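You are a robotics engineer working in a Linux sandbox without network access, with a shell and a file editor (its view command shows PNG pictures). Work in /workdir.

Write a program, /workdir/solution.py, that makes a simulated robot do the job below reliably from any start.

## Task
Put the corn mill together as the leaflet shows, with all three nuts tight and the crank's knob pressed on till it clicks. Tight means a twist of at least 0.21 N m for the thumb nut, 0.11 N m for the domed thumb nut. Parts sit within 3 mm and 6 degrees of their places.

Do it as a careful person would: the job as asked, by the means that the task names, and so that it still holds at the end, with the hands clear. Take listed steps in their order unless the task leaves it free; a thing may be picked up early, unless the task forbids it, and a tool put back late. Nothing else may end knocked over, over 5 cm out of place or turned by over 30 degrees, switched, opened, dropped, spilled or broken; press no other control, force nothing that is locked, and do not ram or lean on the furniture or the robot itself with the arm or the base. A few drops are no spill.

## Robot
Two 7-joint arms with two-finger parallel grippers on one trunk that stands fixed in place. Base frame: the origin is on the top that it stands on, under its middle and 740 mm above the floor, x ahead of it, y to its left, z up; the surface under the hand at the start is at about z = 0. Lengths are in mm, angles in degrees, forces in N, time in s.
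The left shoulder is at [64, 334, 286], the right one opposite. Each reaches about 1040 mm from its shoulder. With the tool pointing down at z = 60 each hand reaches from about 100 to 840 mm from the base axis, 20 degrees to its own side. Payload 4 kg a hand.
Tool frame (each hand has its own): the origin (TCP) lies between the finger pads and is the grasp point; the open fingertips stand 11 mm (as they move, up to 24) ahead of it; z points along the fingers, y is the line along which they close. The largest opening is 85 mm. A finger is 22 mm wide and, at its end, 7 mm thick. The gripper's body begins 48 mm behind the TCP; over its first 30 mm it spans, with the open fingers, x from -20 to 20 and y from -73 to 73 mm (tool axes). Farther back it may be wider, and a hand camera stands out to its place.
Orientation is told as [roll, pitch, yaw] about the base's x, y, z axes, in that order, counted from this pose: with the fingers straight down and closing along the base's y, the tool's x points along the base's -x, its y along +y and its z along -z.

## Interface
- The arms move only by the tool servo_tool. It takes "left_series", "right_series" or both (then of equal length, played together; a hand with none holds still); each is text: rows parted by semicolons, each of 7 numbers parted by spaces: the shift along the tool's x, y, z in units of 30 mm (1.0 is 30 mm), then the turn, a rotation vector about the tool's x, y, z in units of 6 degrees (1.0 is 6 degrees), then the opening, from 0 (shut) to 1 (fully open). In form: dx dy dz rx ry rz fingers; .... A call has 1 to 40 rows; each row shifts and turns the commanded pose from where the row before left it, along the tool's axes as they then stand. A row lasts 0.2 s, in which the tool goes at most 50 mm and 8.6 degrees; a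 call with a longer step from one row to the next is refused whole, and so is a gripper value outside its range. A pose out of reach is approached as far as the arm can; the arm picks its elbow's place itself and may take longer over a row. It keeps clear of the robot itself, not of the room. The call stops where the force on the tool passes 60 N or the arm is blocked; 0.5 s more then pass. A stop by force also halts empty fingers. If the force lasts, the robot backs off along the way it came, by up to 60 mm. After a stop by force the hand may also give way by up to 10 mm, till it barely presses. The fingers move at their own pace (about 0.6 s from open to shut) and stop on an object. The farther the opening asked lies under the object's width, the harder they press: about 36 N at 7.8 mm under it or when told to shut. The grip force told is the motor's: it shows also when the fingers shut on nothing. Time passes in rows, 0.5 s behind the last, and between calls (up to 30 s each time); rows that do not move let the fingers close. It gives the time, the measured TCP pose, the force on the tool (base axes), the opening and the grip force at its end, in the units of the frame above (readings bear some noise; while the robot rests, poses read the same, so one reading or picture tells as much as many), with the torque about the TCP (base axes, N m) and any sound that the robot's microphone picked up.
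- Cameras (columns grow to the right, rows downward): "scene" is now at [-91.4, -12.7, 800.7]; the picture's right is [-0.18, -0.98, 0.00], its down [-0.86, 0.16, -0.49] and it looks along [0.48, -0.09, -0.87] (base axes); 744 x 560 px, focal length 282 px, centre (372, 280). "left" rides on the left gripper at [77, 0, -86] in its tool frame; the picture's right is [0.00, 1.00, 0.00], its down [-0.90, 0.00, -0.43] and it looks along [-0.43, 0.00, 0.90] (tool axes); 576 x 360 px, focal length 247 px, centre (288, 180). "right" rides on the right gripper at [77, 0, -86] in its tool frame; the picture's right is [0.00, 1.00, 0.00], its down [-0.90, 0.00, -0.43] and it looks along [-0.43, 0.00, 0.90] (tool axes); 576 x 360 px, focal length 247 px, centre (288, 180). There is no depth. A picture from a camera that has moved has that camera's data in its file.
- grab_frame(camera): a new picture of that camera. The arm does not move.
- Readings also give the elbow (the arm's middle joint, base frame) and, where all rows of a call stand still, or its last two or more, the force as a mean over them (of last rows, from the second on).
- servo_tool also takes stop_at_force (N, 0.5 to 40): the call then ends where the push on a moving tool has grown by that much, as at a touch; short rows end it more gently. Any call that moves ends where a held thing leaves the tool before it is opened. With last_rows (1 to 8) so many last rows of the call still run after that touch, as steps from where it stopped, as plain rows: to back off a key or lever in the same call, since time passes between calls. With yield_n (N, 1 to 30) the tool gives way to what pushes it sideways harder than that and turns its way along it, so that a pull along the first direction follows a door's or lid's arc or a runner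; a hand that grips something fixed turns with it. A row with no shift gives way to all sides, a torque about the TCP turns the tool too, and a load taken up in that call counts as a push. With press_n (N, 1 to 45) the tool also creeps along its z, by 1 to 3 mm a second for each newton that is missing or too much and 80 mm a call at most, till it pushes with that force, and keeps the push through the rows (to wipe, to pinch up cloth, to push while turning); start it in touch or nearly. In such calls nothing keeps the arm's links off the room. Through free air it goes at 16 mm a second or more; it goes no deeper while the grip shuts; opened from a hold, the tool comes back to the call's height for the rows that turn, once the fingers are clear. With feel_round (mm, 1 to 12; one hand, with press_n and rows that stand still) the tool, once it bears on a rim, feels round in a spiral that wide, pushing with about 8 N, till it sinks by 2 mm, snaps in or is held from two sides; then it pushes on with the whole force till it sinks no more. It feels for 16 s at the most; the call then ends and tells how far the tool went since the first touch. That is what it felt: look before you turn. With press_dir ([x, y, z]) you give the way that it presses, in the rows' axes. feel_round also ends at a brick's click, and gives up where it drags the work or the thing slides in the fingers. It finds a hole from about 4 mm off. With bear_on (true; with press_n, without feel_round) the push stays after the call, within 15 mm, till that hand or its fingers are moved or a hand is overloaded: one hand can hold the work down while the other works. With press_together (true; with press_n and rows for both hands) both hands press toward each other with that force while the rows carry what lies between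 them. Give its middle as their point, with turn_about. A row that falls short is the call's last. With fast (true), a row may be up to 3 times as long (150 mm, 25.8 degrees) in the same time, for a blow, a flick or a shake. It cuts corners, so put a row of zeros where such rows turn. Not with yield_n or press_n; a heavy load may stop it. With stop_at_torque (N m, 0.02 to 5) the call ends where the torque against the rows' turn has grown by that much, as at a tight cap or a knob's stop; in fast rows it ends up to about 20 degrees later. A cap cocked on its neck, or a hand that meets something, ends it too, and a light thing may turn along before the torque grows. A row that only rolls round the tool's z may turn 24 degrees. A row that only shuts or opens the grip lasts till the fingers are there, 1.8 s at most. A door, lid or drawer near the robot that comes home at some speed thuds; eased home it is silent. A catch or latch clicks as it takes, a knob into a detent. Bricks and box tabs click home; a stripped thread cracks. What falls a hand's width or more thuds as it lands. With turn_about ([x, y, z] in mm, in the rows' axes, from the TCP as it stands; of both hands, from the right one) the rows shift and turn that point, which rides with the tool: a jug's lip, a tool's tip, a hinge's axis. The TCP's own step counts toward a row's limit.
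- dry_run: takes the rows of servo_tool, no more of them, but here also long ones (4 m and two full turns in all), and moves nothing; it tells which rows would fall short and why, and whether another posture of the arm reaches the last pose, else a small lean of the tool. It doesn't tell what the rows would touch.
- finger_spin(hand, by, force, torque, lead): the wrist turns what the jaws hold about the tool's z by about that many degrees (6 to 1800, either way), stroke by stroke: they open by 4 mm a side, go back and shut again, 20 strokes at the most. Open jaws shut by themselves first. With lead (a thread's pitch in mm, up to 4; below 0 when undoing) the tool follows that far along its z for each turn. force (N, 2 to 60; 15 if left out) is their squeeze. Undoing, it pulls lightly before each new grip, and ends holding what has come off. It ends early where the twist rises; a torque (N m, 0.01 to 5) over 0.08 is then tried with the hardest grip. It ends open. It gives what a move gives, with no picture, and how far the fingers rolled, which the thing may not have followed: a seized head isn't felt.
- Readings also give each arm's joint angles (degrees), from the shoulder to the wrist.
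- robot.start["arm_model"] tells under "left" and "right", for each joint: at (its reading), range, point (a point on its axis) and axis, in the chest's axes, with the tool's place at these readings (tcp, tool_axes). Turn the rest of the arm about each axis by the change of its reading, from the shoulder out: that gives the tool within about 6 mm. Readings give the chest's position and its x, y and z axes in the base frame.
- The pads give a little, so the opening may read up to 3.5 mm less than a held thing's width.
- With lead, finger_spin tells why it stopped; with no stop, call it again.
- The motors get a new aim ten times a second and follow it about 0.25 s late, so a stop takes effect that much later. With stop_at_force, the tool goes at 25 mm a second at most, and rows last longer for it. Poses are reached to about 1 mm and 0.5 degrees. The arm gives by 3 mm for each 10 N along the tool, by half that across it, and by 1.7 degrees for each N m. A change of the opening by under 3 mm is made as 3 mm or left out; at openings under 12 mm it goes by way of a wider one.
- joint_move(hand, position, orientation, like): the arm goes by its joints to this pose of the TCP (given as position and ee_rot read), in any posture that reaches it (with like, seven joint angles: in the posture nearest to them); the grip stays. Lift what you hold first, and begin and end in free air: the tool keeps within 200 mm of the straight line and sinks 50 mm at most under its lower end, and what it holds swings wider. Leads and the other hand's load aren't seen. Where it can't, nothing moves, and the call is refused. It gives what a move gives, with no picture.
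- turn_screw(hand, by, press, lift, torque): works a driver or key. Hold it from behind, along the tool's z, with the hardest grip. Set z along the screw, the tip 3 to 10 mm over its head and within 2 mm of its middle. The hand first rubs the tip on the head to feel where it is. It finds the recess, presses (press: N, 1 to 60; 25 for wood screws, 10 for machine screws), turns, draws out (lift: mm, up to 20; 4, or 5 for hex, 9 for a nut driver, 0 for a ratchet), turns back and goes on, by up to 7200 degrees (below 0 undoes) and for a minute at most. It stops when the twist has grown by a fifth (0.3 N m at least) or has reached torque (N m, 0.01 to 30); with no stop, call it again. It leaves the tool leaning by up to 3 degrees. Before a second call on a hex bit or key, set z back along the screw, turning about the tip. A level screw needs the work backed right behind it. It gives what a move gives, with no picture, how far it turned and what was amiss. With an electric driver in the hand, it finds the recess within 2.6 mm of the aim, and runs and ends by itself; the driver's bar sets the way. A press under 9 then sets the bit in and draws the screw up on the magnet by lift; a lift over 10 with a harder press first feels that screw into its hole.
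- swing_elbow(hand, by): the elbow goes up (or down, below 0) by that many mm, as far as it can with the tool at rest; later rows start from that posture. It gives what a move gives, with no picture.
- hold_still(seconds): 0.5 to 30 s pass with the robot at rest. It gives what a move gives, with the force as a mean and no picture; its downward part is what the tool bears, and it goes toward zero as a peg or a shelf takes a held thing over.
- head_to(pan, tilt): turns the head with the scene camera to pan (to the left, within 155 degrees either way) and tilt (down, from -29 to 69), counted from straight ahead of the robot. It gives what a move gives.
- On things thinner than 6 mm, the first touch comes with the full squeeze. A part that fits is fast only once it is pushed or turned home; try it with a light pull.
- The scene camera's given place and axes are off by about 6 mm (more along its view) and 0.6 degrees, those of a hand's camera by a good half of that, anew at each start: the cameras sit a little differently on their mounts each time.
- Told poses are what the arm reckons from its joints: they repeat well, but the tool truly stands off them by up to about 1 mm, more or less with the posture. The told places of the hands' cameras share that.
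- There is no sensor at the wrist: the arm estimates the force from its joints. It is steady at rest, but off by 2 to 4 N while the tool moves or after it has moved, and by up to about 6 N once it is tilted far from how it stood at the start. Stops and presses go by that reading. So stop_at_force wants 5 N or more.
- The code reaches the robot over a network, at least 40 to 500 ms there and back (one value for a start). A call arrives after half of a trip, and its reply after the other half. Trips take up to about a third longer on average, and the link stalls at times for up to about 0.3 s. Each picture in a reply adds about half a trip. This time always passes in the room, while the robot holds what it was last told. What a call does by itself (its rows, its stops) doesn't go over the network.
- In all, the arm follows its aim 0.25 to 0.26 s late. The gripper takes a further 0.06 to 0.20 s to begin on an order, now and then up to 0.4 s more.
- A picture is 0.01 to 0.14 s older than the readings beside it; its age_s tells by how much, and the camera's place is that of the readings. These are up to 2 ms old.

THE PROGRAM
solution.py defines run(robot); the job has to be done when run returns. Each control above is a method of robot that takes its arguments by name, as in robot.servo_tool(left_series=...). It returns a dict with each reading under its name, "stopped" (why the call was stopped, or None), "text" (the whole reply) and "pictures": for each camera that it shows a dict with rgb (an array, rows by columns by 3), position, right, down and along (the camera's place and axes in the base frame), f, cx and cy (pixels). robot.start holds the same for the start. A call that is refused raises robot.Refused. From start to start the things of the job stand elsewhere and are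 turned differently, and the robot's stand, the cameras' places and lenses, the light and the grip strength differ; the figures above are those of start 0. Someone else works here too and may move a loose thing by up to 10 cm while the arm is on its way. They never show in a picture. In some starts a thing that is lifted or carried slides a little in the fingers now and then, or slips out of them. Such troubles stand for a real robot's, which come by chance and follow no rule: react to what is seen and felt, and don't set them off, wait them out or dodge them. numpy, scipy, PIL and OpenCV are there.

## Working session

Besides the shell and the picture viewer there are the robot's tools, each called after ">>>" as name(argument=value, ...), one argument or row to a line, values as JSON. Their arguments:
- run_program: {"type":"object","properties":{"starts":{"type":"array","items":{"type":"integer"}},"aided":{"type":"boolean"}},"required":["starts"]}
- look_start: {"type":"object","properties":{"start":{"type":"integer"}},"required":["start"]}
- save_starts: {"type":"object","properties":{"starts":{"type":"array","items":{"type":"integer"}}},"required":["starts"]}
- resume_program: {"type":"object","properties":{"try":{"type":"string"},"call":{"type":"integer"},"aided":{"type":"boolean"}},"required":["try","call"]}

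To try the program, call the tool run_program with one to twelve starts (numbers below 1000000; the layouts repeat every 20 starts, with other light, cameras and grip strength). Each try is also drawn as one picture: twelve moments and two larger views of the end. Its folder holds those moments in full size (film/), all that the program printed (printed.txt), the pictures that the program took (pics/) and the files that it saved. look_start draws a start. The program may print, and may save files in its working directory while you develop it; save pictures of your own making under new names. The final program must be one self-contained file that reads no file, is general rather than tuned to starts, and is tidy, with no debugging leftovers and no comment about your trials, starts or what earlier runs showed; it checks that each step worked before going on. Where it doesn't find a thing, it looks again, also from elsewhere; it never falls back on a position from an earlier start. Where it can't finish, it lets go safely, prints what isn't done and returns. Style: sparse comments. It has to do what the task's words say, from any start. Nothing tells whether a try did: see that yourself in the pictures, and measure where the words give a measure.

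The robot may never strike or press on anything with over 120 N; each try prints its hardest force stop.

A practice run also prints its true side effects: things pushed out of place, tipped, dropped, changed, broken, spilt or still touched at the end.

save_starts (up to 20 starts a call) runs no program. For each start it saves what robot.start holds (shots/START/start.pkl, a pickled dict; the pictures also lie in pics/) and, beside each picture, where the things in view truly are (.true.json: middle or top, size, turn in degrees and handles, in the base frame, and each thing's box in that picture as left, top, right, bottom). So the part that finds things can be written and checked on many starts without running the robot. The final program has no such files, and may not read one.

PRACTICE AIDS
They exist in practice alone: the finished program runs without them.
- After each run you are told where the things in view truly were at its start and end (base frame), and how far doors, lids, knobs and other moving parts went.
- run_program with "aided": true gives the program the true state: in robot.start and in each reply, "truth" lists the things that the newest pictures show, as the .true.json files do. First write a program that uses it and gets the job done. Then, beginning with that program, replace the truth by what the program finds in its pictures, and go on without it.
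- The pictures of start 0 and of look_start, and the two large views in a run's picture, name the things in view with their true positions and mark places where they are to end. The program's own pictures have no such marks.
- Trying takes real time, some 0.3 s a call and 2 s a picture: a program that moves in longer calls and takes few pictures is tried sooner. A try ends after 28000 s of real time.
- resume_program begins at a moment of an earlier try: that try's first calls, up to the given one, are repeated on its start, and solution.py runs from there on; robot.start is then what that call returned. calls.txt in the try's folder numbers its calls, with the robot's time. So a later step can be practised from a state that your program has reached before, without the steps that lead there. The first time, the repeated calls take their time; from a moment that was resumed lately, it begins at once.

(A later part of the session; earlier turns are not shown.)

```bash
cd /workdir && cat src/a_geom.py src/b_solid.py src/c_models.py src/d_kin.py
```

```text
"""Puts the corn mill together, step by step as its leaflet shows."""
import contextlib
import functools
import itertools
import math

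import cv2
import numpy as np
from scipy.spatial.transform import Rotation

X, Y, Z = np.eye(3)
FINGERS_DOWN = np.diag([-1.0, 1.0, -1.0])
FULL_GAP = 85.3


class Trouble(Exception):
    """A step did not work out."""


class NoWay(Trouble):
    """An arm cannot get somewhere; nothing has been touched."""


class NoPlan(Trouble):
    """No arm and no grip will do."""


# ---------------------------------------------------------------- geometry

def first(pair):
    return pair[0]


def unit(v):
    return v / np.maximum(np.linalg.norm(v, axis=-1, keepdims=True), 1e-9)


def wrap(angle, period=360.0):
    return (angle + period / 2) % period - period / 2


def shift(x=0.0, y=0.0, z=0.0):
    T = np.eye(4)
    T[:3, 3] = x, y, z
    return T


def turn(axis, degrees):
    T = np.eye(4)
    T[:3, :3] = Rotation.from_rotvec(np.asarray(axis) * degrees, degrees=True).as_matrix()
    return T


def pose(R, p):
    T = np.eye(4)
    T[:3, :3], T[:3, 3] = R, p
    return T


def inverse(T):
    return pose(T[:3, :3].T, -T[:3, :3].T @ T[:3, 3])


def apply(T, points):
    return np.asarray(points) @ T[:3, :3].T + T[:3, 3]


def raised(T, by):
    return shift(z=by) @ T


def heading(v):
    return math.degrees(math.atan2(v[1], v[0]))


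def angle_between(a, b):
    return math.degrees(math.acos(np.clip(unit(a) @ unit(b), -1, 1)))


def rotvec(T):
    return Rotation.from_matrix(T[:3, :3]).as_rotvec(degrees=True)


def tool_pose(p, yaw, tilt=0.0):
    """Fingers down at p; yaw 0 has the camera on the -x side, and a positive tilt lowers the camera."""
    return shift(*p) @ turn(Z, yaw) @ turn(Y, -tilt) @ pose(FINGERS_DOWN, np.zeros(3))


def between(A, B, step, degrees):
    """Poses on the straight way from A to B, without A."""
    d, r = B[:3, 3] - A[:3, 3], rotvec(inverse(A) @ B)
    n = max(1, math.ceil(np.linalg.norm(d) / step), math.ceil(np.linalg.norm(r) / degrees))
    return [shift(*(d * k / n)) @ A @ turn(r, k / n) for k in range(1, n + 1)]


# ---------------------------------------------------------------- solids
# An edge is a set of rows (point, tangent).

def segment(a, b, step):
    n = max(1, round(np.linalg.norm(b - a) / step))
    return np.hstack([a + np.outer((np.arange(n) + 0.5) / n, b - a), np.tile(unit(b - a), (n, 1))])


def circle(radius, z, step):
    a = np.linspace(0, 2 * np.pi, max(6, round(2 * np.pi * radius / step)), endpoint=False)
    return np.stack([radius * np.cos(a), radius * np.sin(a), z + 0 * a, -np.sin(a), np.cos(a), 0 * a], 1)


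def moved(T, edges):
    return np.hstack([apply(T, edges[:, :3]), edges[:, 3:] @ T[:3, :3].T])


class Box:
    def __init__(self, xs, ys, zs, look=None, T=np.eye(4)):
        spans = np.array([xs, ys, zs], float)
        self.T, self.half = T @ shift(*spans.mean(1)), np.abs(spans[:, 1] - spans[:, 0]) / 2
        self.back, self.look = inverse(self.T), look

    def distance(self, points):
        d = np.abs(apply(self.back, points)) - self.half
        return np.linalg.norm(np.maximum(d, 0), axis=-1) + np.minimum(d.max(-1), 0)

    def edges(self, eye, step):
        corners = np.array(list(itertools.product((-1, 1), repeat=3)))
        return moved(self.T, np.vstack([segment(a * self.half, b * self.half, step)
                                        for a, b in itertools.combinations(corners, 2) if np.sum(a != b) == 1]))

    def skin(self, step):
        ticks = [np.linspace(-h, h, max(3, math.ceil(2 * h / step) + 1)) for h in self.half]
        points = np.stack(np.meshgrid(*ticks), -1).reshape(-1, 3)
        return apply(self.T, points[np.any(np.abs(points) == self.half, 1)])


class Lathe:
    """A body of revolution about z; its section is given counterclockwise as (radius, height)."""
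    STEP, PAD = 0.25, 12.0

    def __init__(self, section, look=None, T=np.eye(4)):
        self.section, self.look, self.T, self.back = np.array(section, float), look, T, inverse(T)
        self.sides = list(zip(self.section, np.roll(self.section, -1, 0)))
        self.low = np.array([0.0, self.section[:, 1].min() - self.PAD])
        self.high = self.section.max(0) + self.PAD

    def field(self):
        ticks = [np.arange(a, b + self.STEP, self.STEP) for a, b in zip(self.low, self.high)]
        grid = np.stack(np.meshgrid(*ticks, indexing='ij'), -1)
        nearest, inside = np.full(grid.shape[:2], np.inf), np.zeros(grid.shape[:2], bool)
        for a, b in self.sides:
            if a[0] == b[0] == 0:
                continue
            t = np.clip((grid - a) @ (b - a) / ((b - a) @ (b - a)), 0, 1)
            nearest = np.minimum(nearest, np.linalg.norm(grid - a - t[..., None] * (b - a), axis=-1))
            if a[1] != b[1]:
                crossing = a[0] + (grid[..., 1] - a[1]) * (b[0] - a[0]) / (b[1] - a[1])
                inside ^= ((a[1] > grid[..., 1]) != (b[1] > grid[..., 1])) & (grid[..., 0] < crossing)
        return np.where(inside, -nearest, nearest)

    def distance(self, points):
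        p = apply(self.back, points)
        rz = np.stack([np.hypot(p[..., 0], p[..., 1]), p[..., 2]], -1)
        near = np.clip(rz, self.low, self.high)
        i = np.rint((near - self.low) / self.STEP).astype(int)
        return self.field[i[..., 0], i[..., 1]] + np.linalg.norm(rz - near, axis=-1) * 0.9

    def edges(self, eye, step):
        """Sharp rims, and the outline as seen from the eye."""
        eye = apply(self.back, eye)
        off, azimuth = math.hypot(*eye[:2]), math.atan2(eye[1], eye[0])
        normals = [unit(np.array([b[1] - a[1], a[0] - b[0]])) for a, b in self.sides]
        found = []
        for (a, b), n, before in zip(self.sides, normals, np.roll(normals, 1, 0)):
            if a[0] > 0:
                rim = circle(a[0], a[1], step)
                to_eye = np.stack([rim[:, :2] @ eye[:2] / a[0] - a[0], eye[2] - rim[:, 2]], 1)
                found.append(rim[(n @ before < 0.65) | ((to_eye @ n > 0) != (to_eye @ before > 0))])
            level = n[0] * a[0] - n[1] * (eye[2] - a[1])
            if n[0] > 0 and abs(level) < n[0] * off:
                for angle in azimuth + np.array([-1, 1]) * math.acos(level / (n[0] * off)):
                    ends = [np.array([r * math.cos(angle), r * math.sin(angle), z]) for r, z in (a, b)]
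                    found.append(segment(*ends, step))
        return moved(self.T, np.vstack(found))

    def skin(self, step):
        rings = [circle(r, z, step)[:, :3] for a, b in self.sides if a[0] + b[0] > 0
                 for r, z in np.linspace(a, b, math.ceil(np.linalg.norm(b - a) / step), endpoint=False) if r > 0]
        return apply(self.T, np.vstack(rings))


def tube(outer, inner, low, high, look=None, T=np.eye(4)):
    return Lathe([(inner, low), (outer, low), (outer, high), (inner, high)], look, T)


class Model:
    """A thing's shape. Holes are (x, y, z, radius) of rims on its top; period is its symmetry about z, 0 if round."""

    def __init__(self, name, *solids, holes=(), period=0):
        self.name, self.solids, self.holes, self.period = name, solids, holes, period
        self.look = solids[0].look

    def hull(self):
        points = np.vstack([solid.skin(7.0) for solid in self.solids])
        points = points[self.distance(points) > -0.3]
        return points[np.unique(np.rint(points / 5), axis=0, return_index=True)[1]]

    def middle(self):
        return (self.hull.min(0) + self.hull.max(0)) / 2 * ([1, 1, 1] if self.period else Z)

    def radius(self):
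        return np.linalg.norm(self.hull - self.middle, axis=1).max()

    def distance(self, points):
        return functools.reduce(np.minimum, [solid.distance(points) for solid in self.solids])

    def edges(self, eye, step):
        edges = np.vstack([solid.edges(eye, step) for solid in self.solids if solid.look]
                          + [moved(shift(x, y), circle(r, z, step)) for x, y, z, r in self.holes])
        return edges[self.distance(edges[:, :3]) > -0.3]

    def hides(self, points, eye, slack=0.3):
        """Which of the points it hides from the eye."""
        rays, length = unit(eye - points), np.linalg.norm(eye - points, axis=1)
        along = np.sum((self.middle - points) * rays, 1)
        room = self.radius ** 2 - np.sum((self.middle - points) ** 2, 1) + along ** 2
        half = np.sqrt(np.maximum(room, 0))
        t, end = np.maximum(along - half, 0.6), np.minimum(along + half, length)
        hidden, open_ = np.zeros(len(points), bool), np.flatnonzero(t < end)
        while len(open_):
            d = self.distance(points[open_] + rays[open_] * t[open_, None])
            hidden[open_] = d < -slack
            t[open_] += np.maximum(d + slack, 0.8 + 0.015 * t[open_])
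            open_ = open_[~hidden[open_] & (t[open_] < end[open_])]
        return hidden


class Thing:
    """A thing in the room. It may ride on a base: another thing, or the arm that holds it."""

    def __init__(self, model, T, base=None, lost=False):
        self.model, self.name, self.own, self.base, self.lost = model, model.name, T, base, lost

    @property
    def root(self):
        return self.base.root if isinstance(self.base, Thing) else self

    @property
    def T(self):
        return self.base.T @ self.own if self.base else self.own

    @T.setter
    def T(self, T):
        self.own = inverse(self.base.T) @ T if self.base else T

    @property
    def centre(self):
        return apply(self.T, self.model.middle)

    @property
    def hull(self):
        return apply(self.T, self.model.hull)

    def ride_on(self, base):
        T, self.base = self.T, base
        self.T = T

    def distance(self, points):
        return self.model.distance(apply(inverse(self.T), points))

    def hides(self, points, eye, slack=0.3):
        back = inverse(self.T)
        return self.model.hides(apply(back, points), apply(back, eye), slack)


# ---------------------------------------------------------------- the parts, each upright on z = 0
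# Rims are drawn at the middle of their bevels.

POST_X, PIN_X = 88.0, 80.0
CASE = Model(
    'case',
    Box((-101.8, 101.8), (-59.8, 59.8), (51.8, 73.6), 'brown'), Box((-107.6, 107.6), (-67.6, 67.6), (0.5, 6.5), 'grey'),
    Box((-101.8, -41), (-59.8, 59.8), (6.5, 51.8), 'brown'), Box((41, 101.8), (-59.8, 59.8), (6.5, 51.8), 'brown'),
    Box((-41, 41), (-59.8, 59.8), (6.5, 11.8), 'brown'), Box((-41, 41), (50, 59.8), (11.8, 51.8), 'brown'),
    tube(34, 28.5, 73.6, 80.7, 'grey'), tube(10, 5.1, 73.6, 79.8, 'brass'),
    *[tube(3.9, 0, 73.6, 176, 'grey', shift(x)) for x in (-POST_X, POST_X)], period=360)
DRAWER = Model(
    'drawer',
    Box((-45.6, 45.6), (-46.3, -38.7), (0.5, 43.4), 'wood'), Box((-35.2, 35.2), (-38.7, 60.6), (0.2, 4.6), 'wood'),
    Box((-40, -35.2), (-38.7, 64), (0.2, 36.2), 'wood'), Box((35.2, 40), (-38.7, 64), (0.2, 36.2), 'wood'),
    Box((-35.2, 35.2), (60.6, 65.4), (0.2, 34.3), 'wood'),
    tube(8.7, 0, 53, 64.7, 'brass', shift(z=23.5) @ turn(X, 90)), period=360)
RING_BURR = Model('ring burr', Lathe([(21.3, 0.4), (27.7, 0.4), (27.7, 24.8), (26.8, 25.7), (23.3, 25.7)], 'grey'))
HOLDER = Model('spindle holder', Box((-26.9, 26.9), (-26.9, 26.9), (0.3, 27.6), 'wood'), period=90)
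SPINDLE = Model(
    'spindle', Lathe([(0, 0.3), (4.9, 0.3), (4.9, 20), (8.9, 20), (8.9, 22.7), (4.9, 22.7), (4.9, 129.8), (3.3, 129.8),
                      (3.3, 141), (2.7, 141), (2.7, 151.5), (0, 151.5)], 'grey'), period=90)
CONE_BURR = Model('cone burr', Lathe([(5.6, 0.5), (18.7, 0.5), (18.7, 3.3), (10.4, 20), (10.4, 31.8), (5.6, 31.8)], 'grey'))
HOPPER = Model('hopper', Lathe([(28.5, 0.5), (33, 0.5), (33, 10.8), (52.8, 39.6), (52.8, 55.8), (49.8, 55.8), (49.8, 42),
                                (24.4, 10.4), (24.4, 7), (28.5, 7)], 'red'))
SLEEVE = Model('sleeve', tube(9.9, 4.8, 0.5, 76, 'grey'))
BRIDGE = Model('bridge', Box((-104.7, 104.7), (-15.8, 15.8), (0.5, 11.6), 'grey'),
               holes=[(-POST_X, 0, 11.6, 5.2), (0, 0, 11.6, 10.1), (POST_X, 0, 11.6, 5.2)], period=180)
BUSH = Model('bush', Lathe([(5.4, 0.5), (8.9, 0.5), (8.9, 12.4), (13.4, 12.4), (13.4, 23.2), (5.4, 23.2)], 'brass'))
THUMB_NUT = Model('thumb nut', Lathe([(4.5, 0.5), (9.3, 0.5), (9.3, 3.5), (14.6, 3.5), (14.6, 14.3), (4.5, 14.3)], 'brass'))
SETTING_RING = Model('setting ring', tube(16.8, 5, 0.5, 15.2, 'cream'))
CRANK = Model('crank', tube(11.9, 0, 0.5, 11.3, 'grey'), tube(10.9, 0, 0.5, 11.3, 'grey', shift(PIN_X)),
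              Box((9.5, PIN_X - 8.3), (-6.7, 6.7), (0.5, 11), 'grey'), tube(3.9, 0, 11.3, 31.5, 'grey', shift(PIN_X)),
              Box((-3.5, 3.5), (-3.5, 3.5), (0.5, 11.3), 'grey'), period=360)
DOMED_NUT = Model('domed nut', Lathe([(0, 12), (3.4, 12), (3.4, 0.5), (12.4, 0.5), (12.4, 9.8), (11, 13.5), (8.2, 16.7),
                                      (4, 18.6), (0, 19)], 'grey'))
KNOB = Model('knob', Lathe([(4.5, 0), (12.3, 0), (12.8, 21.6), (16.1, 28.2), (16.1, 37.4), (13.4, 41.1), (5.4, 44.8),
                            (0, 44.8), (0, 21), (4.5, 21)], 'wood'))
LEANING = shift(y=-96) @ turn(X, -27)
LEAFLET = Model('leaflet', Box((-210, 210), (0, 3), (0, 297), 'grey', LEANING),
                Box((-207, 207), (3, 140), (3, 294), None, LEANING), Box((-204, 204), (-90, 100), (-4, 7)), period=360)

MAST = Model('mast', tube(50, 0, 0, 90), Box((-115, 68), (-28, 28), (85, 110)),
             tube(24, 0, 0, 690, T=shift(z=100) @ turn(Y, -14.2)), Box((-200, -112), (-65, 65), (745, 880)))
PEDESTAL = tube(50, 0, 0, 290)
SHOULDER = Lathe([(0, 0), (62, 0), (62, 210), (85, 230), (85, 420), (0, 420)])
COARSE_HAND = np.array([[0, 0, -10, 60], [0, 0, -70, 80], [20, 0, -140, 80]], float)


# ---------------------------------------------------------------- the arm's shape

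def fingertip(gap):
    """How far the fingertips stand ahead of the TCP at this opening."""
    return math.sqrt(57.5 ** 2 - (gap / 2 - 5.7) ** 2) - 33.0


def beads(a, b, radius, count):
    return [[*p, radius] for p in np.linspace(a, b, count)]


def hand_spheres(gap):
    """The gripper as spheres (x, y, z, radius) in the tool frame."""
    y, tip, share = gap / 2, fingertip(gap), gap / FULL_GAP
    spheres = []
    for s in (-1, 1):
        for x in (-7.5, 0, 7.5):
            spheres += beads((x, s * (y + 3.7), tip - 3.7), (x, s * (y + 3.7), tip - 34), 3.9, 6)
            spheres += beads((x, s * (y + 10), tip - 10), (x, s * (y + 10), tip - 34), 4.5, 4)
        for x in (-9, 9):
            spheres += beads((x, s * (y + 20), tip - 47), (x, s * (55 + 9 * share), -63 - 22 * share), 10, 6)
            spheres += beads((x, s * (y + 9), tip - 43), (x, s * 13, -76), 10, 5)
        spheres += [[0, s * 28, -78, 22], [77, s * 8, -95, 20]]
        spheres += beads((60, s * 10, -165), (60, s * 32, -165), 24, 2)
    spheres += [[0, 0, -68, 21], [50, 0, -112, 10]] + beads((0, 0, -118), (0, 0, -178), 43, 3)
    return np.array(spheres)


class Chain:
    """Kinematics of one arm, from the model that the robot tells."""
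    LINKS = ((1, 2, 2, 62), (2, 3, 3, 58), (3, 3, 1, 68), (3, 4, 4, 52), (4, 5, 2, 50), (5, 6, 3, 48))

    def __init__(self, model, chest):
        self.zero, self.limits = np.array(model['at']), np.array(model['range'])
        self.points, self.axes = np.array(model['point']) + chest, unit(np.array(model['axis']))
        self.cross = [np.cross(a, -np.eye(3)) for a in self.axes]
        self.tool = pose(Rotation.from_matrix(np.array(model['tool_axes']).T).as_matrix(),
                         np.array(model['tcp']) + chest)
        T, points, axes = self.forward(np.zeros(7))
        self.shoulder = np.array([*points[0, :2], points[1, 2]])
        self.upper, self.fore, self.hand = np.diff([points[1, 2], points[3, 2], points[5, 2], T[2, 3]])
        self.signs = np.sign(axes.sum(1))

    def forward(self, q):
        """Tool pose, joint points and joint axes, for one posture or a stack of them."""
        a = np.radians(np.asarray(q) - self.zero)[..., None, None]
        R, t = np.eye(3), np.zeros(3)
        points, axes = np.empty((2, *a.shape[:-2], 3))
        for i, K in enumerate(self.cross):
            points[..., i, :], axes[..., i, :] = R @ self.points[i] + t, R @ self.axes[i]
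            R = R @ (np.eye(3) + np.sin(a[..., i, :, :]) * K + (1 - np.cos(a[..., i, :, :])) * (K @ K))
            t = points[..., i, :] - R @ self.points[i]
        T = np.zeros((*a.shape[:-3], 4, 4))
        T[..., :3, :3], T[..., :3, 3], T[..., 3, 3] = R @ self.tool[:3, :3], R @ self.tool[:3, 3] + t, 1
        return T, points, axes

    def refine(self, T, q):
        """The posture near q that reaches T with the third joint unchanged."""
        q, free = np.array(q, float), [0, 1, 3, 4, 5, 6]
        for _ in range(20):
            now, points, axes = self.forward(q)
            error = np.r_[T[:3, 3] - now[:3, 3], 300 * np.radians(rotvec(T @ inverse(now)))]
            if np.linalg.norm(error) < 0.3:
                return q
            J = np.vstack([np.cross(axes, now[:3, 3] - points).T, 300 * axes.T])[:, free]
            step = np.degrees(np.linalg.solve(J.T @ J + 25 * np.eye(6), J.T @ error))
            q[free] += step * min(1, 25 / np.abs(step).max())
        return None

    def posture(self, T):
        """The elbow-up posture for a tool pose, or None."""
        reach = T[:3, 3] - self.hand * T[:3, 2] - self.shoulder
        d, u, f = np.linalg.norm(reach), self.upper, self.fore
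        if not 240 < d < u + f - 2:
            return None
        bend = math.degrees(math.acos((d * d - u * u - f * f) / (2 * u * f)))
        lean = angle_between(reach, Z) - math.degrees(math.acos((u * u + d * d - f * f) / (2 * u * d)))
        q = np.array([heading(reach), lean, 0, bend, 0, 0, 0]) * self.signs
        W = self.forward(q)[0][:3, :3].T @ T[:3, :3]
        q[4:] = np.array([heading(-W[:, 2]), angle_between(W[:, 2], Z), -heading(W[2])]) * self.signs[4:]
        q = self.refine(T, q)
        if q is not None and abs(q[6]) > self.limits[6, 1] - 15:  # the elbow swings out to relieve the wrist
            swung = [self.refine(T, q + [0, 0, by, 0, 0, 0, 0]) for by in (-20, 20)]
            q = max([q] + [other for other in swung if other is not None], key=self.slack)
        return q if q is not None and self.slack(q) > 0 else None

    def slack(self, q):
        """Degrees left to the nearest joint limit, less a reserve."""
        return np.minimum(q - self.limits[:, 0], self.limits[:, 1] - q).min() - 2.0

    def spheres(self, qs, hand):
        """Centres (postures, spheres, 3) and radii of the links, then of the given tool-frame spheres."""
        T, points, _ = self.forward(np.atleast_2d(qs))
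        centres, radii = [], []
        for a, b, count, radius in self.LINKS:
            for t in np.arange(count) / count:
                centres.append(points[:, a] * (1 - t) + points[:, b] * t)
                radii.append(radius)
        in_hand = np.einsum('nij,sj->nsi', T[:, :3, :3], hand[:, :3]) + T[:, None, :3, 3]
        return np.concatenate([np.stack(centres, 1), in_hand], 1), np.r_[radii, hand[:, 3]]
```

```bash
cd /workdir && cat src/e_motion.py src/f_view.py
```

```text
# ---------------------------------------------------------------- room and motion

def load_spheres(model, in_hand):
    return np.c_[apply(in_hand, model.hull), np.full(len(model.hull), 1.5)]


def gaps(some, others):
    """The least gap between two sets of spheres (centres by posture, radii), for each posture."""
    (a, ra), (b, rb) = some, others
    return (np.linalg.norm(a[:, :, None] - b[:, None], axis=-1) - ra[:, None] - rb).min((1, 2))


class Room:
    """The table with its two walls, and everything that stands on it."""
    HALF = np.array([400.0, 600.0])

    def __init__(self):
        self.table, self.inventory, self.arms, self.sounds = None, [], [], ''
        self.errand = None  # the arm that set out last, and where to
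        self.floor = 290.0  # the arms travel above this, as things not yet found may be that tall

    @property
    def things(self):
        """The things whose places are known."""
        return [thing for thing in self.inventory if not thing.root.lost]

    @property
    def loose(self):
        return [thing for thing in self.things if thing.base is None and thing.model not in (CASE, HOLDER, LEAFLET)]

    def the(self, model):
        return next(thing for thing in self.inventory if thing.model is model)

    def wall_distance(self, points):
        p = apply(inverse(self.table), points)
        return np.minimum(self.HALF[0] - p[..., 0], self.HALF[1] + p[..., 1])

    def edge_distance(self, points):
        return (self.HALF - np.abs(apply(inverse(self.table), points)[..., :2])).min(-1)

    def fixed_distance(self, points):
        """Distance to the mast and to the arms' pedestals."""
        d = MAST.distance(points)
        for arm in self.arms:
            d = np.minimum(d, PEDESTAL.distance(points - arm.foot))
        return d

    def open_space(self, points, but=None):
        return np.min([self.fixed_distance(points)] + [thing.distance(points) for thing in self.things if thing is not but], 0)

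    def has_space_for(self, thing):
        return (self.edge_distance(thing.centre) > -15 and self.wall_distance(thing.hull).min() > -12
                and self.fixed_distance(thing.hull).min() > -5)

    def look(self, arm=None):
        """A new picture from that arm's camera, or from the head's."""
        name = arm.name if arm else 'scene'
        picture = self.arms[0].robot.grab_frame(camera=name)['pictures'][name]
        return self.view(picture, arm)

    def view(self, picture, arm=None):
        view = View(picture)
        if arm:
            view.tool, view.T = arm.T, arm.T @ arm.camera
        parts = [a.chain.spheres(a.q, hand_spheres(a.gap)) for a in self.arms]
        spheres = np.vstack([np.c_[centres[0], radii + 1.2] for centres, radii in parts]
                            + [beads(a.foot, a.chain.shoulder, 54, 9) for a in self.arms]
                            + [beads((0, 0, 10), (0, 0, 60), 54, 3), beads((-100, 0, 97), (55, 0, 97), 32, 7),
                               beads((0, 0, 100), (-169, 0, 769), 27, 28)])
        spheres = spheres[np.linalg.norm(spheres[:, :3] - view.eye, axis=1) > spheres[:, 3] + 20]
        view.spheres = spheres[:, :3], spheres[:, 3]
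        return view

    def clearance(self, arm, qs, hand, ignore=(), other=True):
        """Free space round the arm at each posture. Walls get a margin, unless the first ignored thing is as near."""
        centres, radii = arm.chain.spheres(qs, hand)
        links = len(radii) - len(hand)
        radii[:links] += 5
        d = SHOULDER.distance(centres - arm.twin.foot)
        for distance in self.wall_distance, self.fixed_distance:
            margins = np.full(len(radii), 11.0)
            if ignore:
                margins[links:] = np.minimum(11, distance(ignore[0].hull).min() - 4 + np.maximum(-hand[:, 2], 0) / 8)
            d = np.minimum(d, distance(centres) - margins)
        d[:, :3] = np.inf
        d[:, 3:links] = np.minimum(d[:, 3:links], centres[:, 3:links, 2])
        for thing in self.things:
            if thing not in ignore and thing is not arm.load:
                near = np.linalg.norm(centres - thing.centre, axis=-1) < thing.model.radius + radii + 60
                if near.any():
                    d[near] = np.minimum(d[near], thing.distance(centres[near]))
        free = np.minimum((d - radii).min(1), gaps((centres[:, links:], radii[links:]), (centres[:, :5], radii[:5] - 8)))
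        if other:
            free = np.minimum(free, gaps((centres, radii + 10), arm.twin.body(arm.twin.q)))
        return np.minimum(free, 60.0)


class Arm:
    PARK = np.array([0.0, -22.0, 0.0, 100.0, 0.0, 102.0, 0.0])
    HIGH = (5, 85), (-5, 95), (15, 60), (-22, 100), (-10, 80)

    def __init__(self, robot, name, room):
        self.robot, self.name, self.room = robot, name, room
        self.chain = Chain(robot.start['arm_model'][name], np.array(robot.start['chest position']))
        self.foot = self.chain.shoulder * [1, 1, 0]
        self.load, self.grip, self.opening, self.busy, self.setbacks = None, None, 1.0, False, []
        self.read(robot.start)
        self.aim, self.lens = self.T, View(robot.start['pictures'][name])
        self.camera = inverse(self.T) @ self.lens.T
        room.arms.append(self)

    @property
    def twin(self):
        return self.room.arms[self is self.room.arms[0]]

    @property
    def roll(self):
        """How far the wrist is turned from the middle of its range, about the tool's z."""
        return self.q[6] * self.chain.signs[6]

    def read(self, reply):
        def get(key):
            return np.array(reply[f'{self.name}_{key}'], float)
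        self.reply = reply
        R = Rotation.from_euler('xyz', get('ee_rot'), degrees=True).as_matrix() @ FINGERS_DOWN
        self.T, self.q, self.gap = pose(R, get('position')), get('joint angles'), float(get('finger_gap'))
        self.force, self.torque = get('contact_force'), get('wrist_torque')  # dev
        self.squeeze = float(get('finger_force'))

    def call(self, tool, **arguments):
        try:
            reply = getattr(self.robot, tool)(**arguments)
        except self.robot.Refused as refusal:
            self.take_in(self.robot.hold_still(seconds=0.5))
            self.aim = self.T
            raise NoWay(f'the {self.name} arm refuses: {refusal}') from refusal
        return self.take_in(reply)

    def take_in(self, reply):
        self.room.sounds += str(reply.get('heard', ''))
        for arm in self.room.arms:
            arm.read(reply)
        for arm in self.room.arms:
            if arm.load and (arm.gap < arm.grip.width - 3.5 or arm is self and 'left the tool' in (reply['stopped'] or '')):
                thing, arm.load, arm.aim = arm.load, None, arm.T
                thing.ride_on(None)
                thing.lost = True
                raise Trouble(f'the {thing.name} slipped out of the fingers')
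        return reply

    def reluctance(self, tool):
        """What counts against a tool pose after setbacks thereabouts; too many bar it."""
        cost = sum(2 + 2 * (np.linalg.norm(rotvec(inverse(T) @ tool)) < 20) for T in self.setbacks
                   if np.linalg.norm((T - tool)[:2, 3]) < 60)
        return cost if cost < 16 else np.inf

    def spheres(self):
        hand = hand_spheres(self.gap)
        if self.load is None:
            return hand
        return np.vstack([hand, load_spheres(self.load.model, self.load.own)])

    def body(self, qs, hand=None):
        """The arm's moving parts and its load, as the other arm has to reckon with them."""
        if hand is None:
            hand = hand_spheres(self.gap)[::2] if self.busy else COARSE_HAND
        if self.load:
            hand = np.vstack([hand, [*apply(self.load.own, self.load.model.middle), self.load.model.radius]])
        centres, radii = self.chain.spheres(qs, hand)
        return centres[:, 1:], radii[1:]

    def rows(self, poses):
        rows, last = [], self.aim
        for T in poses:
            step = inverse(last) @ T
            rows.append(' '.join(f'{v:.5f}' for v in [*step[:3, 3] / 30, *rotvec(step) / 6, self.opening]))
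            last = T
        return '; '.join(rows)

    def play(self, poses, **options):
        """Runs the tool through the poses; tells why it stopped, or None."""
        for i in range(0, len(poses), 40):
            chunk = poses[i:i + 40]
            reply = self.call('servo_tool', **{f'{self.name}_series': self.rows(chunk)}, **options)
            self.aim = chunk[-1]
            if reply['stopped'] or 'press_n' in options:
                self.aim = self.T
            if reply['stopped']:
                return reply['stopped']
        return None

    def line(self, *goals, step=40.0, degrees=8.0, **options):
        poses = [self.aim]
        for goal in goals:
            poses += between(poses[-1], goal, step, degrees)
        return self.play(poses[1:], **options)

    def go(self, *goals, **options):
        """As line, where nothing should be in the way."""
        stopped = self.line(*goals, **options)
        if stopped:
            raise Trouble(f'the {self.name} arm was stopped: {stopped}')

    def press(self, force, poses, **options):
        """Runs through the poses while pushing down."""
        self.play(poses, press_n=force, press_dir=(-self.T[2, :3]).tolist(), **options)

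    def fingers(self, gap):
        self.opening = float(np.clip(gap / FULL_GAP, 0, 1))
        return self.play([self.aim])

    def joint_way_is_free(self, a, b, hand, margin):
        n = 2 + int(np.abs(b - a).max() / 3)
        qs = np.linspace(a, b, n)
        centres, radii = self.chain.spheres(qs[[0, -1]], hand)
        floor = min(self.room.floor, (centres[..., 2] - radii)[:, 3:].min() - 3)
        centres, radii = self.chain.spheres(qs, hand)
        if (centres[..., 2] - radii)[:, 3:].min() < floor:
            return False
        free = self.room.clearance(self, qs, hand)
        ramp = np.abs(qs - a).max(1) * 0.7, np.abs(qs - b).max(1) * 0.7
        return bool(np.all(free >= np.minimum(margin, np.minimum(free[0] + ramp[0], free[-1] + ramp[1]) - 1)))

    def joint_way(self, goal, margin=20.0):
        """Postures that lead to the goal without touching anything, or None."""
        hand = self.spheres()

        def free(a, b):
            return self.joint_way_is_free(a, b, hand, margin)
        if free(self.q, goal):
            return [goal]
        vias = [v for v in self.vias(goal) if v is not None and self.chain.slack(v) > 0]
        vias = [v for v, room in zip(vias, self.room.clearance(self, np.array(vias), hand)) if room > margin]
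        outs, ins = [v for v in vias if free(self.q, v)], [v for v in vias if free(v, goal)]

        def cost(way):  # a load is carried low
            heights = self.chain.forward(way[:-1])[0][:, 2, 3] * (self.load is not None)
            return np.abs(np.diff([self.q, *way], axis=0)).max(1).sum() + 30 * len(way) + (heights.max() + heights[0]) / 2
        ways = sorted(([a, goal] if a is b else [a, b, goal] for a in outs for b in ins), key=cost)
        return next((w for w in ways if len(w) == 2 or free(w[0], w[1])), None) or self.sampled_way(goal, free, margin)

    def vias(self, goal):
        """Postures a little above the straight way to the goal, and drawn-in ones high over it."""
        ends = self.chain.forward([self.q, goal])[0][:, 2, 3]
        for share in 0, 0.25, 0.5, 0.75, 1:
            q = self.q + share * (goal - self.q)
            T = self.chain.forward(q)[0]
            for z in ends.mean() + 10, ends.max() + 5, ends.max() + 50:
                yield self.chain.refine(raised(T, z - T[2, 3]), q)
            for (lean, bend), roll in itertools.product(self.HIGH, {self.q[6], goal[6]}) if share % 0.5 == 0 else ():
                yield np.array([q[0], lean, 0, bend, 0, 180 - lean - bend, roll])

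    def sampled_way(self, goal, free, margin):
        """Grows a tree of free steps from either end till the two meet."""
        random, hand = np.random.default_rng(0), self.spheres()
        trees = [[[self.q]], [[goal]]]
        spread = np.array([50, 40, 0, 40, 30, 30, 50])
        low, high = np.minimum(self.q, goal) - spread, np.maximum(self.q, goal) + spread
        low[1] = max(low[1], -25)
        for k in range(600):
            target = np.clip(random.uniform(low, high), *(self.chain.limits + [8, -8]).T)
            branch = min(trees[k % 2], key=lambda way: np.abs(way[-1] - target).max())
            q = branch[-1] + (target - branch[-1]) * min(1, 35 / np.abs(target - branch[-1]).max())
            centres, radii = self.chain.spheres(q, hand)
            if (centres[0, :, 2] - radii).min() < 150 or self.chain.forward(q)[0][2, 2] > -0.3:
                continue
            if self.room.clearance(self, q, hand)[0] < margin or not free(branch[-1], q):
                continue
            trees[k % 2].append(branch + [q])
            other = min(trees[1 - k % 2], key=lambda way: np.abs(way[-1] - q).max())
            if free(q, other[-1]):
                rest, way = (branch + [q] + other[::-1])[::1 - 2 * (k % 2)], [self.q]
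                while len(rest) > 1:
                    rest = rest[next(i for i in range(len(rest) - 1, 0, -1) if i == 1 or free(rest[0], rest[i])):]
                    way.append(rest[0])
                return way[1:]
        return None

    def joint_step(self, q, T=None, depth=0):
        T = self.chain.forward(q)[0] if T is None else T
        angles = Rotation.from_matrix(T[:3, :3] @ FINGERS_DOWN).as_euler('xyz', degrees=True)
        try:
            reply = self.call('joint_move', hand=self.name, position=T[:3, 3].tolist(), orientation=angles.tolist(),
                              like=q.tolist())
        except NoWay:
            if depth == 2:
                raise
            self.joint_step((self.q + q) / 2, None, depth + 1)
            return self.joint_step(q, T, depth + 1)
        self.aim = self.T if reply['stopped'] else T
        return reply['stopped']

    def follow(self, way, T=None):
        for via in way:
            stopped = self.joint_step(via, T if via is way[-1] else None)
            if stopped:
                raise Trouble(f'the {self.name} arm was stopped: {stopped}')
            if np.abs(self.q - via).max() > 25 and via is not way[-1]:
                raise NoWay(f'the {self.name} arm took another posture')

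    def back_out(self):
        """From a tight spot, takes the tool a short straight way into the open; tells whether it did."""
        hand = self.spheres()
        here = self.room.clearance(self, self.q, hand)[0]
        best = here + 15, None
        for way in unit(np.array(list(itertools.product((-1, 0, 1), (-1, 0, 1), (0.2, 1))))):
            qs = [self.chain.refine(shift(*way * far) @ self.T, self.q) for far in range(10, 101, 10)]
            if all(q is not None and self.chain.slack(q) > 0 for q in qs):
                free = self.room.clearance(self, np.array(qs), hand)
                if free.min() > min(here, 20) - 1:
                    best = max(best, (free[-1] + way[2], way), key=first)
        if best[1] is not None:
            self.go(shift(*best[1] * 100) @ self.T, step=5, stop_at_force=12)
        return best[1] is not None

    def park(self, *twin_bodies):
        """Draws the arm in, turned so that it leaves room for the other arm in these postures."""
        goals = [np.r_[swing, self.PARK[1:6], np.clip(self.q[6], -120, 120)] for swing in range(-150, 151, 30)]

        def cost(goal):
            return sum(max(100 - gaps(body, self.body(goal)).min(), 0) for body in twin_bodies) + abs(goal[0]) / 10
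        for goal in sorted(goals, key=cost):
            if np.abs(goal - self.q)[:6].max() < 12:
                return
            way = self.joint_way(goal) if self.room.clearance(self, goal, self.spheres())[0] > 25 else None
            if way:
                return self.follow(way)
        if self.back_out():
            self.park(*twin_bodies)

    def travel(self, T, then=()):
        """Takes the tool to T through free air. The other arm leaves room, also for the tool poses that follow."""
        self.room.errand, qs = (self, T), [self.chain.posture(P) for P in (T, *then)]
        if qs[0] is None:
            raise NoWay(f'the {self.name} arm does not reach there')
        twin, ends = self.twin, np.array([q for q in qs if q is not None])
        needed = self.body(np.vstack([np.linspace(self.q, qs[0], 8)[1:], ends]))
        if not twin.busy and gaps(needed, twin.body(twin.q)).min() < 60:
            twin.park(needed, self.body(ends))
        if gaps(self.body(ends, hand_spheres(self.gap)), twin.body(twin.q)).min() < 5:
            raise NoWay(f'the {twin.name} arm is in the way')
        way = self.joint_way(qs[0]) or self.back_out() and self.joint_way(qs[0])
        if not way:
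            raise NoWay(f'the {self.name} arm has no free way')
        self.follow(way, T)


# ---------------------------------------------------------------- pictures

def sureness(contrast):
    squared = np.maximum(contrast, 0) ** 2
    return squared / (squared + 0.014 ** 2)


class View:
    """A picture with its camera. Spheres (centres, radii) stand for the robot where they block the sight."""
    DIRECTIONS, SCALE = circle(1, 0, np.pi / 12)[:12, :2], 50000

    def __init__(self, picture):
        self.rgb, self.spheres, self.masks = picture['rgb'], None, None
        self.f, self.centre = picture['f'], np.array([picture['cx'], picture['cy']]) - 0.5
        axes = np.array([picture['right'], picture['down'], picture['along']]).T
        self.T = pose(Rotation.from_matrix(axes).as_matrix(), picture['position'])
        self.size = np.array(self.rgb.shape[1::-1])

    @property
    def eye(self):
        return self.T[:3, 3]

    def shows(self, points, things=(), border=4):
        pixels = self.project(points)
        shown = np.all((pixels > border) & (pixels < self.size - 1 - border), 1) & ((points - self.eye) @ self.T[:3, 2] > 20)
        for some in np.array_split(np.flatnonzero(shown), len(points) // 2000 + 1) if self.spheres else ():
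            centres, radii, rays = self.spheres[0] - self.eye, self.spheres[1], points[some] - self.eye
            towards = unit(rays) @ centres.T
            along = np.clip(towards, 0, np.linalg.norm(rays, axis=1)[:, None])
            shown[some] = np.all(np.sum(centres ** 2, 1) + along * (along - 2 * towards) > radii ** 2, 1)
        for thing in things:
            shown[shown] = ~thing.hides(points[shown], self.eye, -1.0)
        return shown

    def soft(self, blur):
        return cv2.GaussianBlur(self.rgb.astype(np.float32), (0, 0), blur)

    def unblocked(self, z):
        """For every third pixel, whether its sight reaches that level."""
        ground = self.on_level(self.pixels()[::3, ::3], z)
        return self.shows(ground.reshape(-1, 3), (), -1).reshape(ground.shape[:2])

    def full_size(self, picture):
        return cv2.resize(picture.astype(np.float32), tuple(self.size.tolist()))

    def contrast(self):
        """Relative contrast across each of the directions, in units of 1 / SCALE."""
        soft, log = self.soft(0.7), np.log(self.soft(0.9) + 15)
        tint = (log[..., 0] + log[..., 2]) / 2 - log[..., 1]
        tint = 0.45 * np.tanh((tint - np.percentile(tint, 25)) / 0.15)  # steel differs from the table only by this
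        light = (cv2.GaussianBlur(soft.mean(2), (0, 0), 5)[..., None] + 30) * 3 ** 0.5
        gx, gy = [np.dstack([cv2.Sobel(soft, -1, *d) / light, cv2.Sobel(tint, -1, *d)]) / 8 for d in ((1, 0), (0, 1))]
        xx, xy, yy = [np.sum(a * b, 2) for a, b in ((gx, gx), (gx, gy), (gy, gy))]
        across = [np.sqrt(np.abs(xx * c * c + 2 * xy * c * s + yy * s * s)) for c, s in self.DIRECTIONS.tolist()]
        return np.array([np.clip((a - 0.8 * across[i - 6]) * self.SCALE, 0, 65535) for i, a in enumerate(across)], np.uint16)

    def ridges(self):
        """How surely a sharp edge lies at each pixel (0 to 255), for each direction."""
        ridges = []
        for counts, direction in zip(self.contrast, self.DIRECTIONS):
            contrast = counts.astype(np.float32) / self.SCALE
            near, far = [[cv2.warpAffine(contrast, np.c_[np.eye(2), s * by * direction], contrast.shape[::-1])
                          for s in (-1, 1)] for by in (1, 3)]
            ridge = sureness(contrast - np.minimum(*far)) * (contrast >= np.maximum(*near))
            ridges.append((255 * np.maximum(ridge, 0.6 * cv2.dilate(ridge, np.ones((3, 3))))).astype(np.uint8))
        return np.array(ridges)

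    def direction(self, normals):
        count = len(self.DIRECTIONS)
        return np.rint(np.arctan2(normals[..., 1], normals[..., 0]) / np.pi * count).astype(int) % count

    def project(self, points):
        p = (points - self.T[:3, 3]) @ self.T[:3, :3]
        return self.centre + self.f * p[..., :2] / np.maximum(p[..., 2:], 1.0)

    def on_level(self, pixels, z=0.0):
        rays = np.concatenate([(pixels - self.centre) / self.f, np.ones_like(pixels[..., :1])], -1) @ self.T[:3, :3].T
        return self.T[:3, 3] + rays * ((z - self.T[2, 3]) / np.minimum(rays[..., 2], -1e-3))[..., None]

    def pixels(self):
        return np.stack(np.meshgrid(np.arange(self.size[0]), np.arange(self.size[1])), -1).astype(float)


def find_table(view):
    """The table's frame: x towards the back wall, -y towards the side wall."""
    log = np.log(view.soft(1.5) + 4)
    over_red, over_both = log[..., 1] - log[..., 0], log[..., 1] - (log[..., 0] + log[..., 2]) / 2
    ground = view.on_level(view.pixels())
    ahead = (np.abs(ground[..., 0] - 250) < 200) & (np.abs(ground[..., 1]) < 300)
    green = (over_both > 0.6 * np.median(over_both[ahead])) & (over_red > np.median(over_red[ahead]) - 0.12)
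    green &= np.linalg.norm(ground[..., :2], axis=-1) < 1300
    green = cv2.morphologyEx(green.astype(np.uint8), cv2.MORPH_OPEN, np.ones((5, 5)))
    _, labels, stats, _ = cv2.connectedComponentsWithStats(green)
    green = (green > 0) & (stats[labels, cv2.CC_STAT_AREA] > 300)
    middle, sides, angle = cv2.minAreaRect(ground[green][:, :2].astype(np.float32))
    if np.abs(np.sort(sides) / 2 - Room.HALF).max() > 40:
        return None
    return shift(*middle) @ turn(Z, wrap(angle + 90 * (sides[0] > sides[1]), 180))
```

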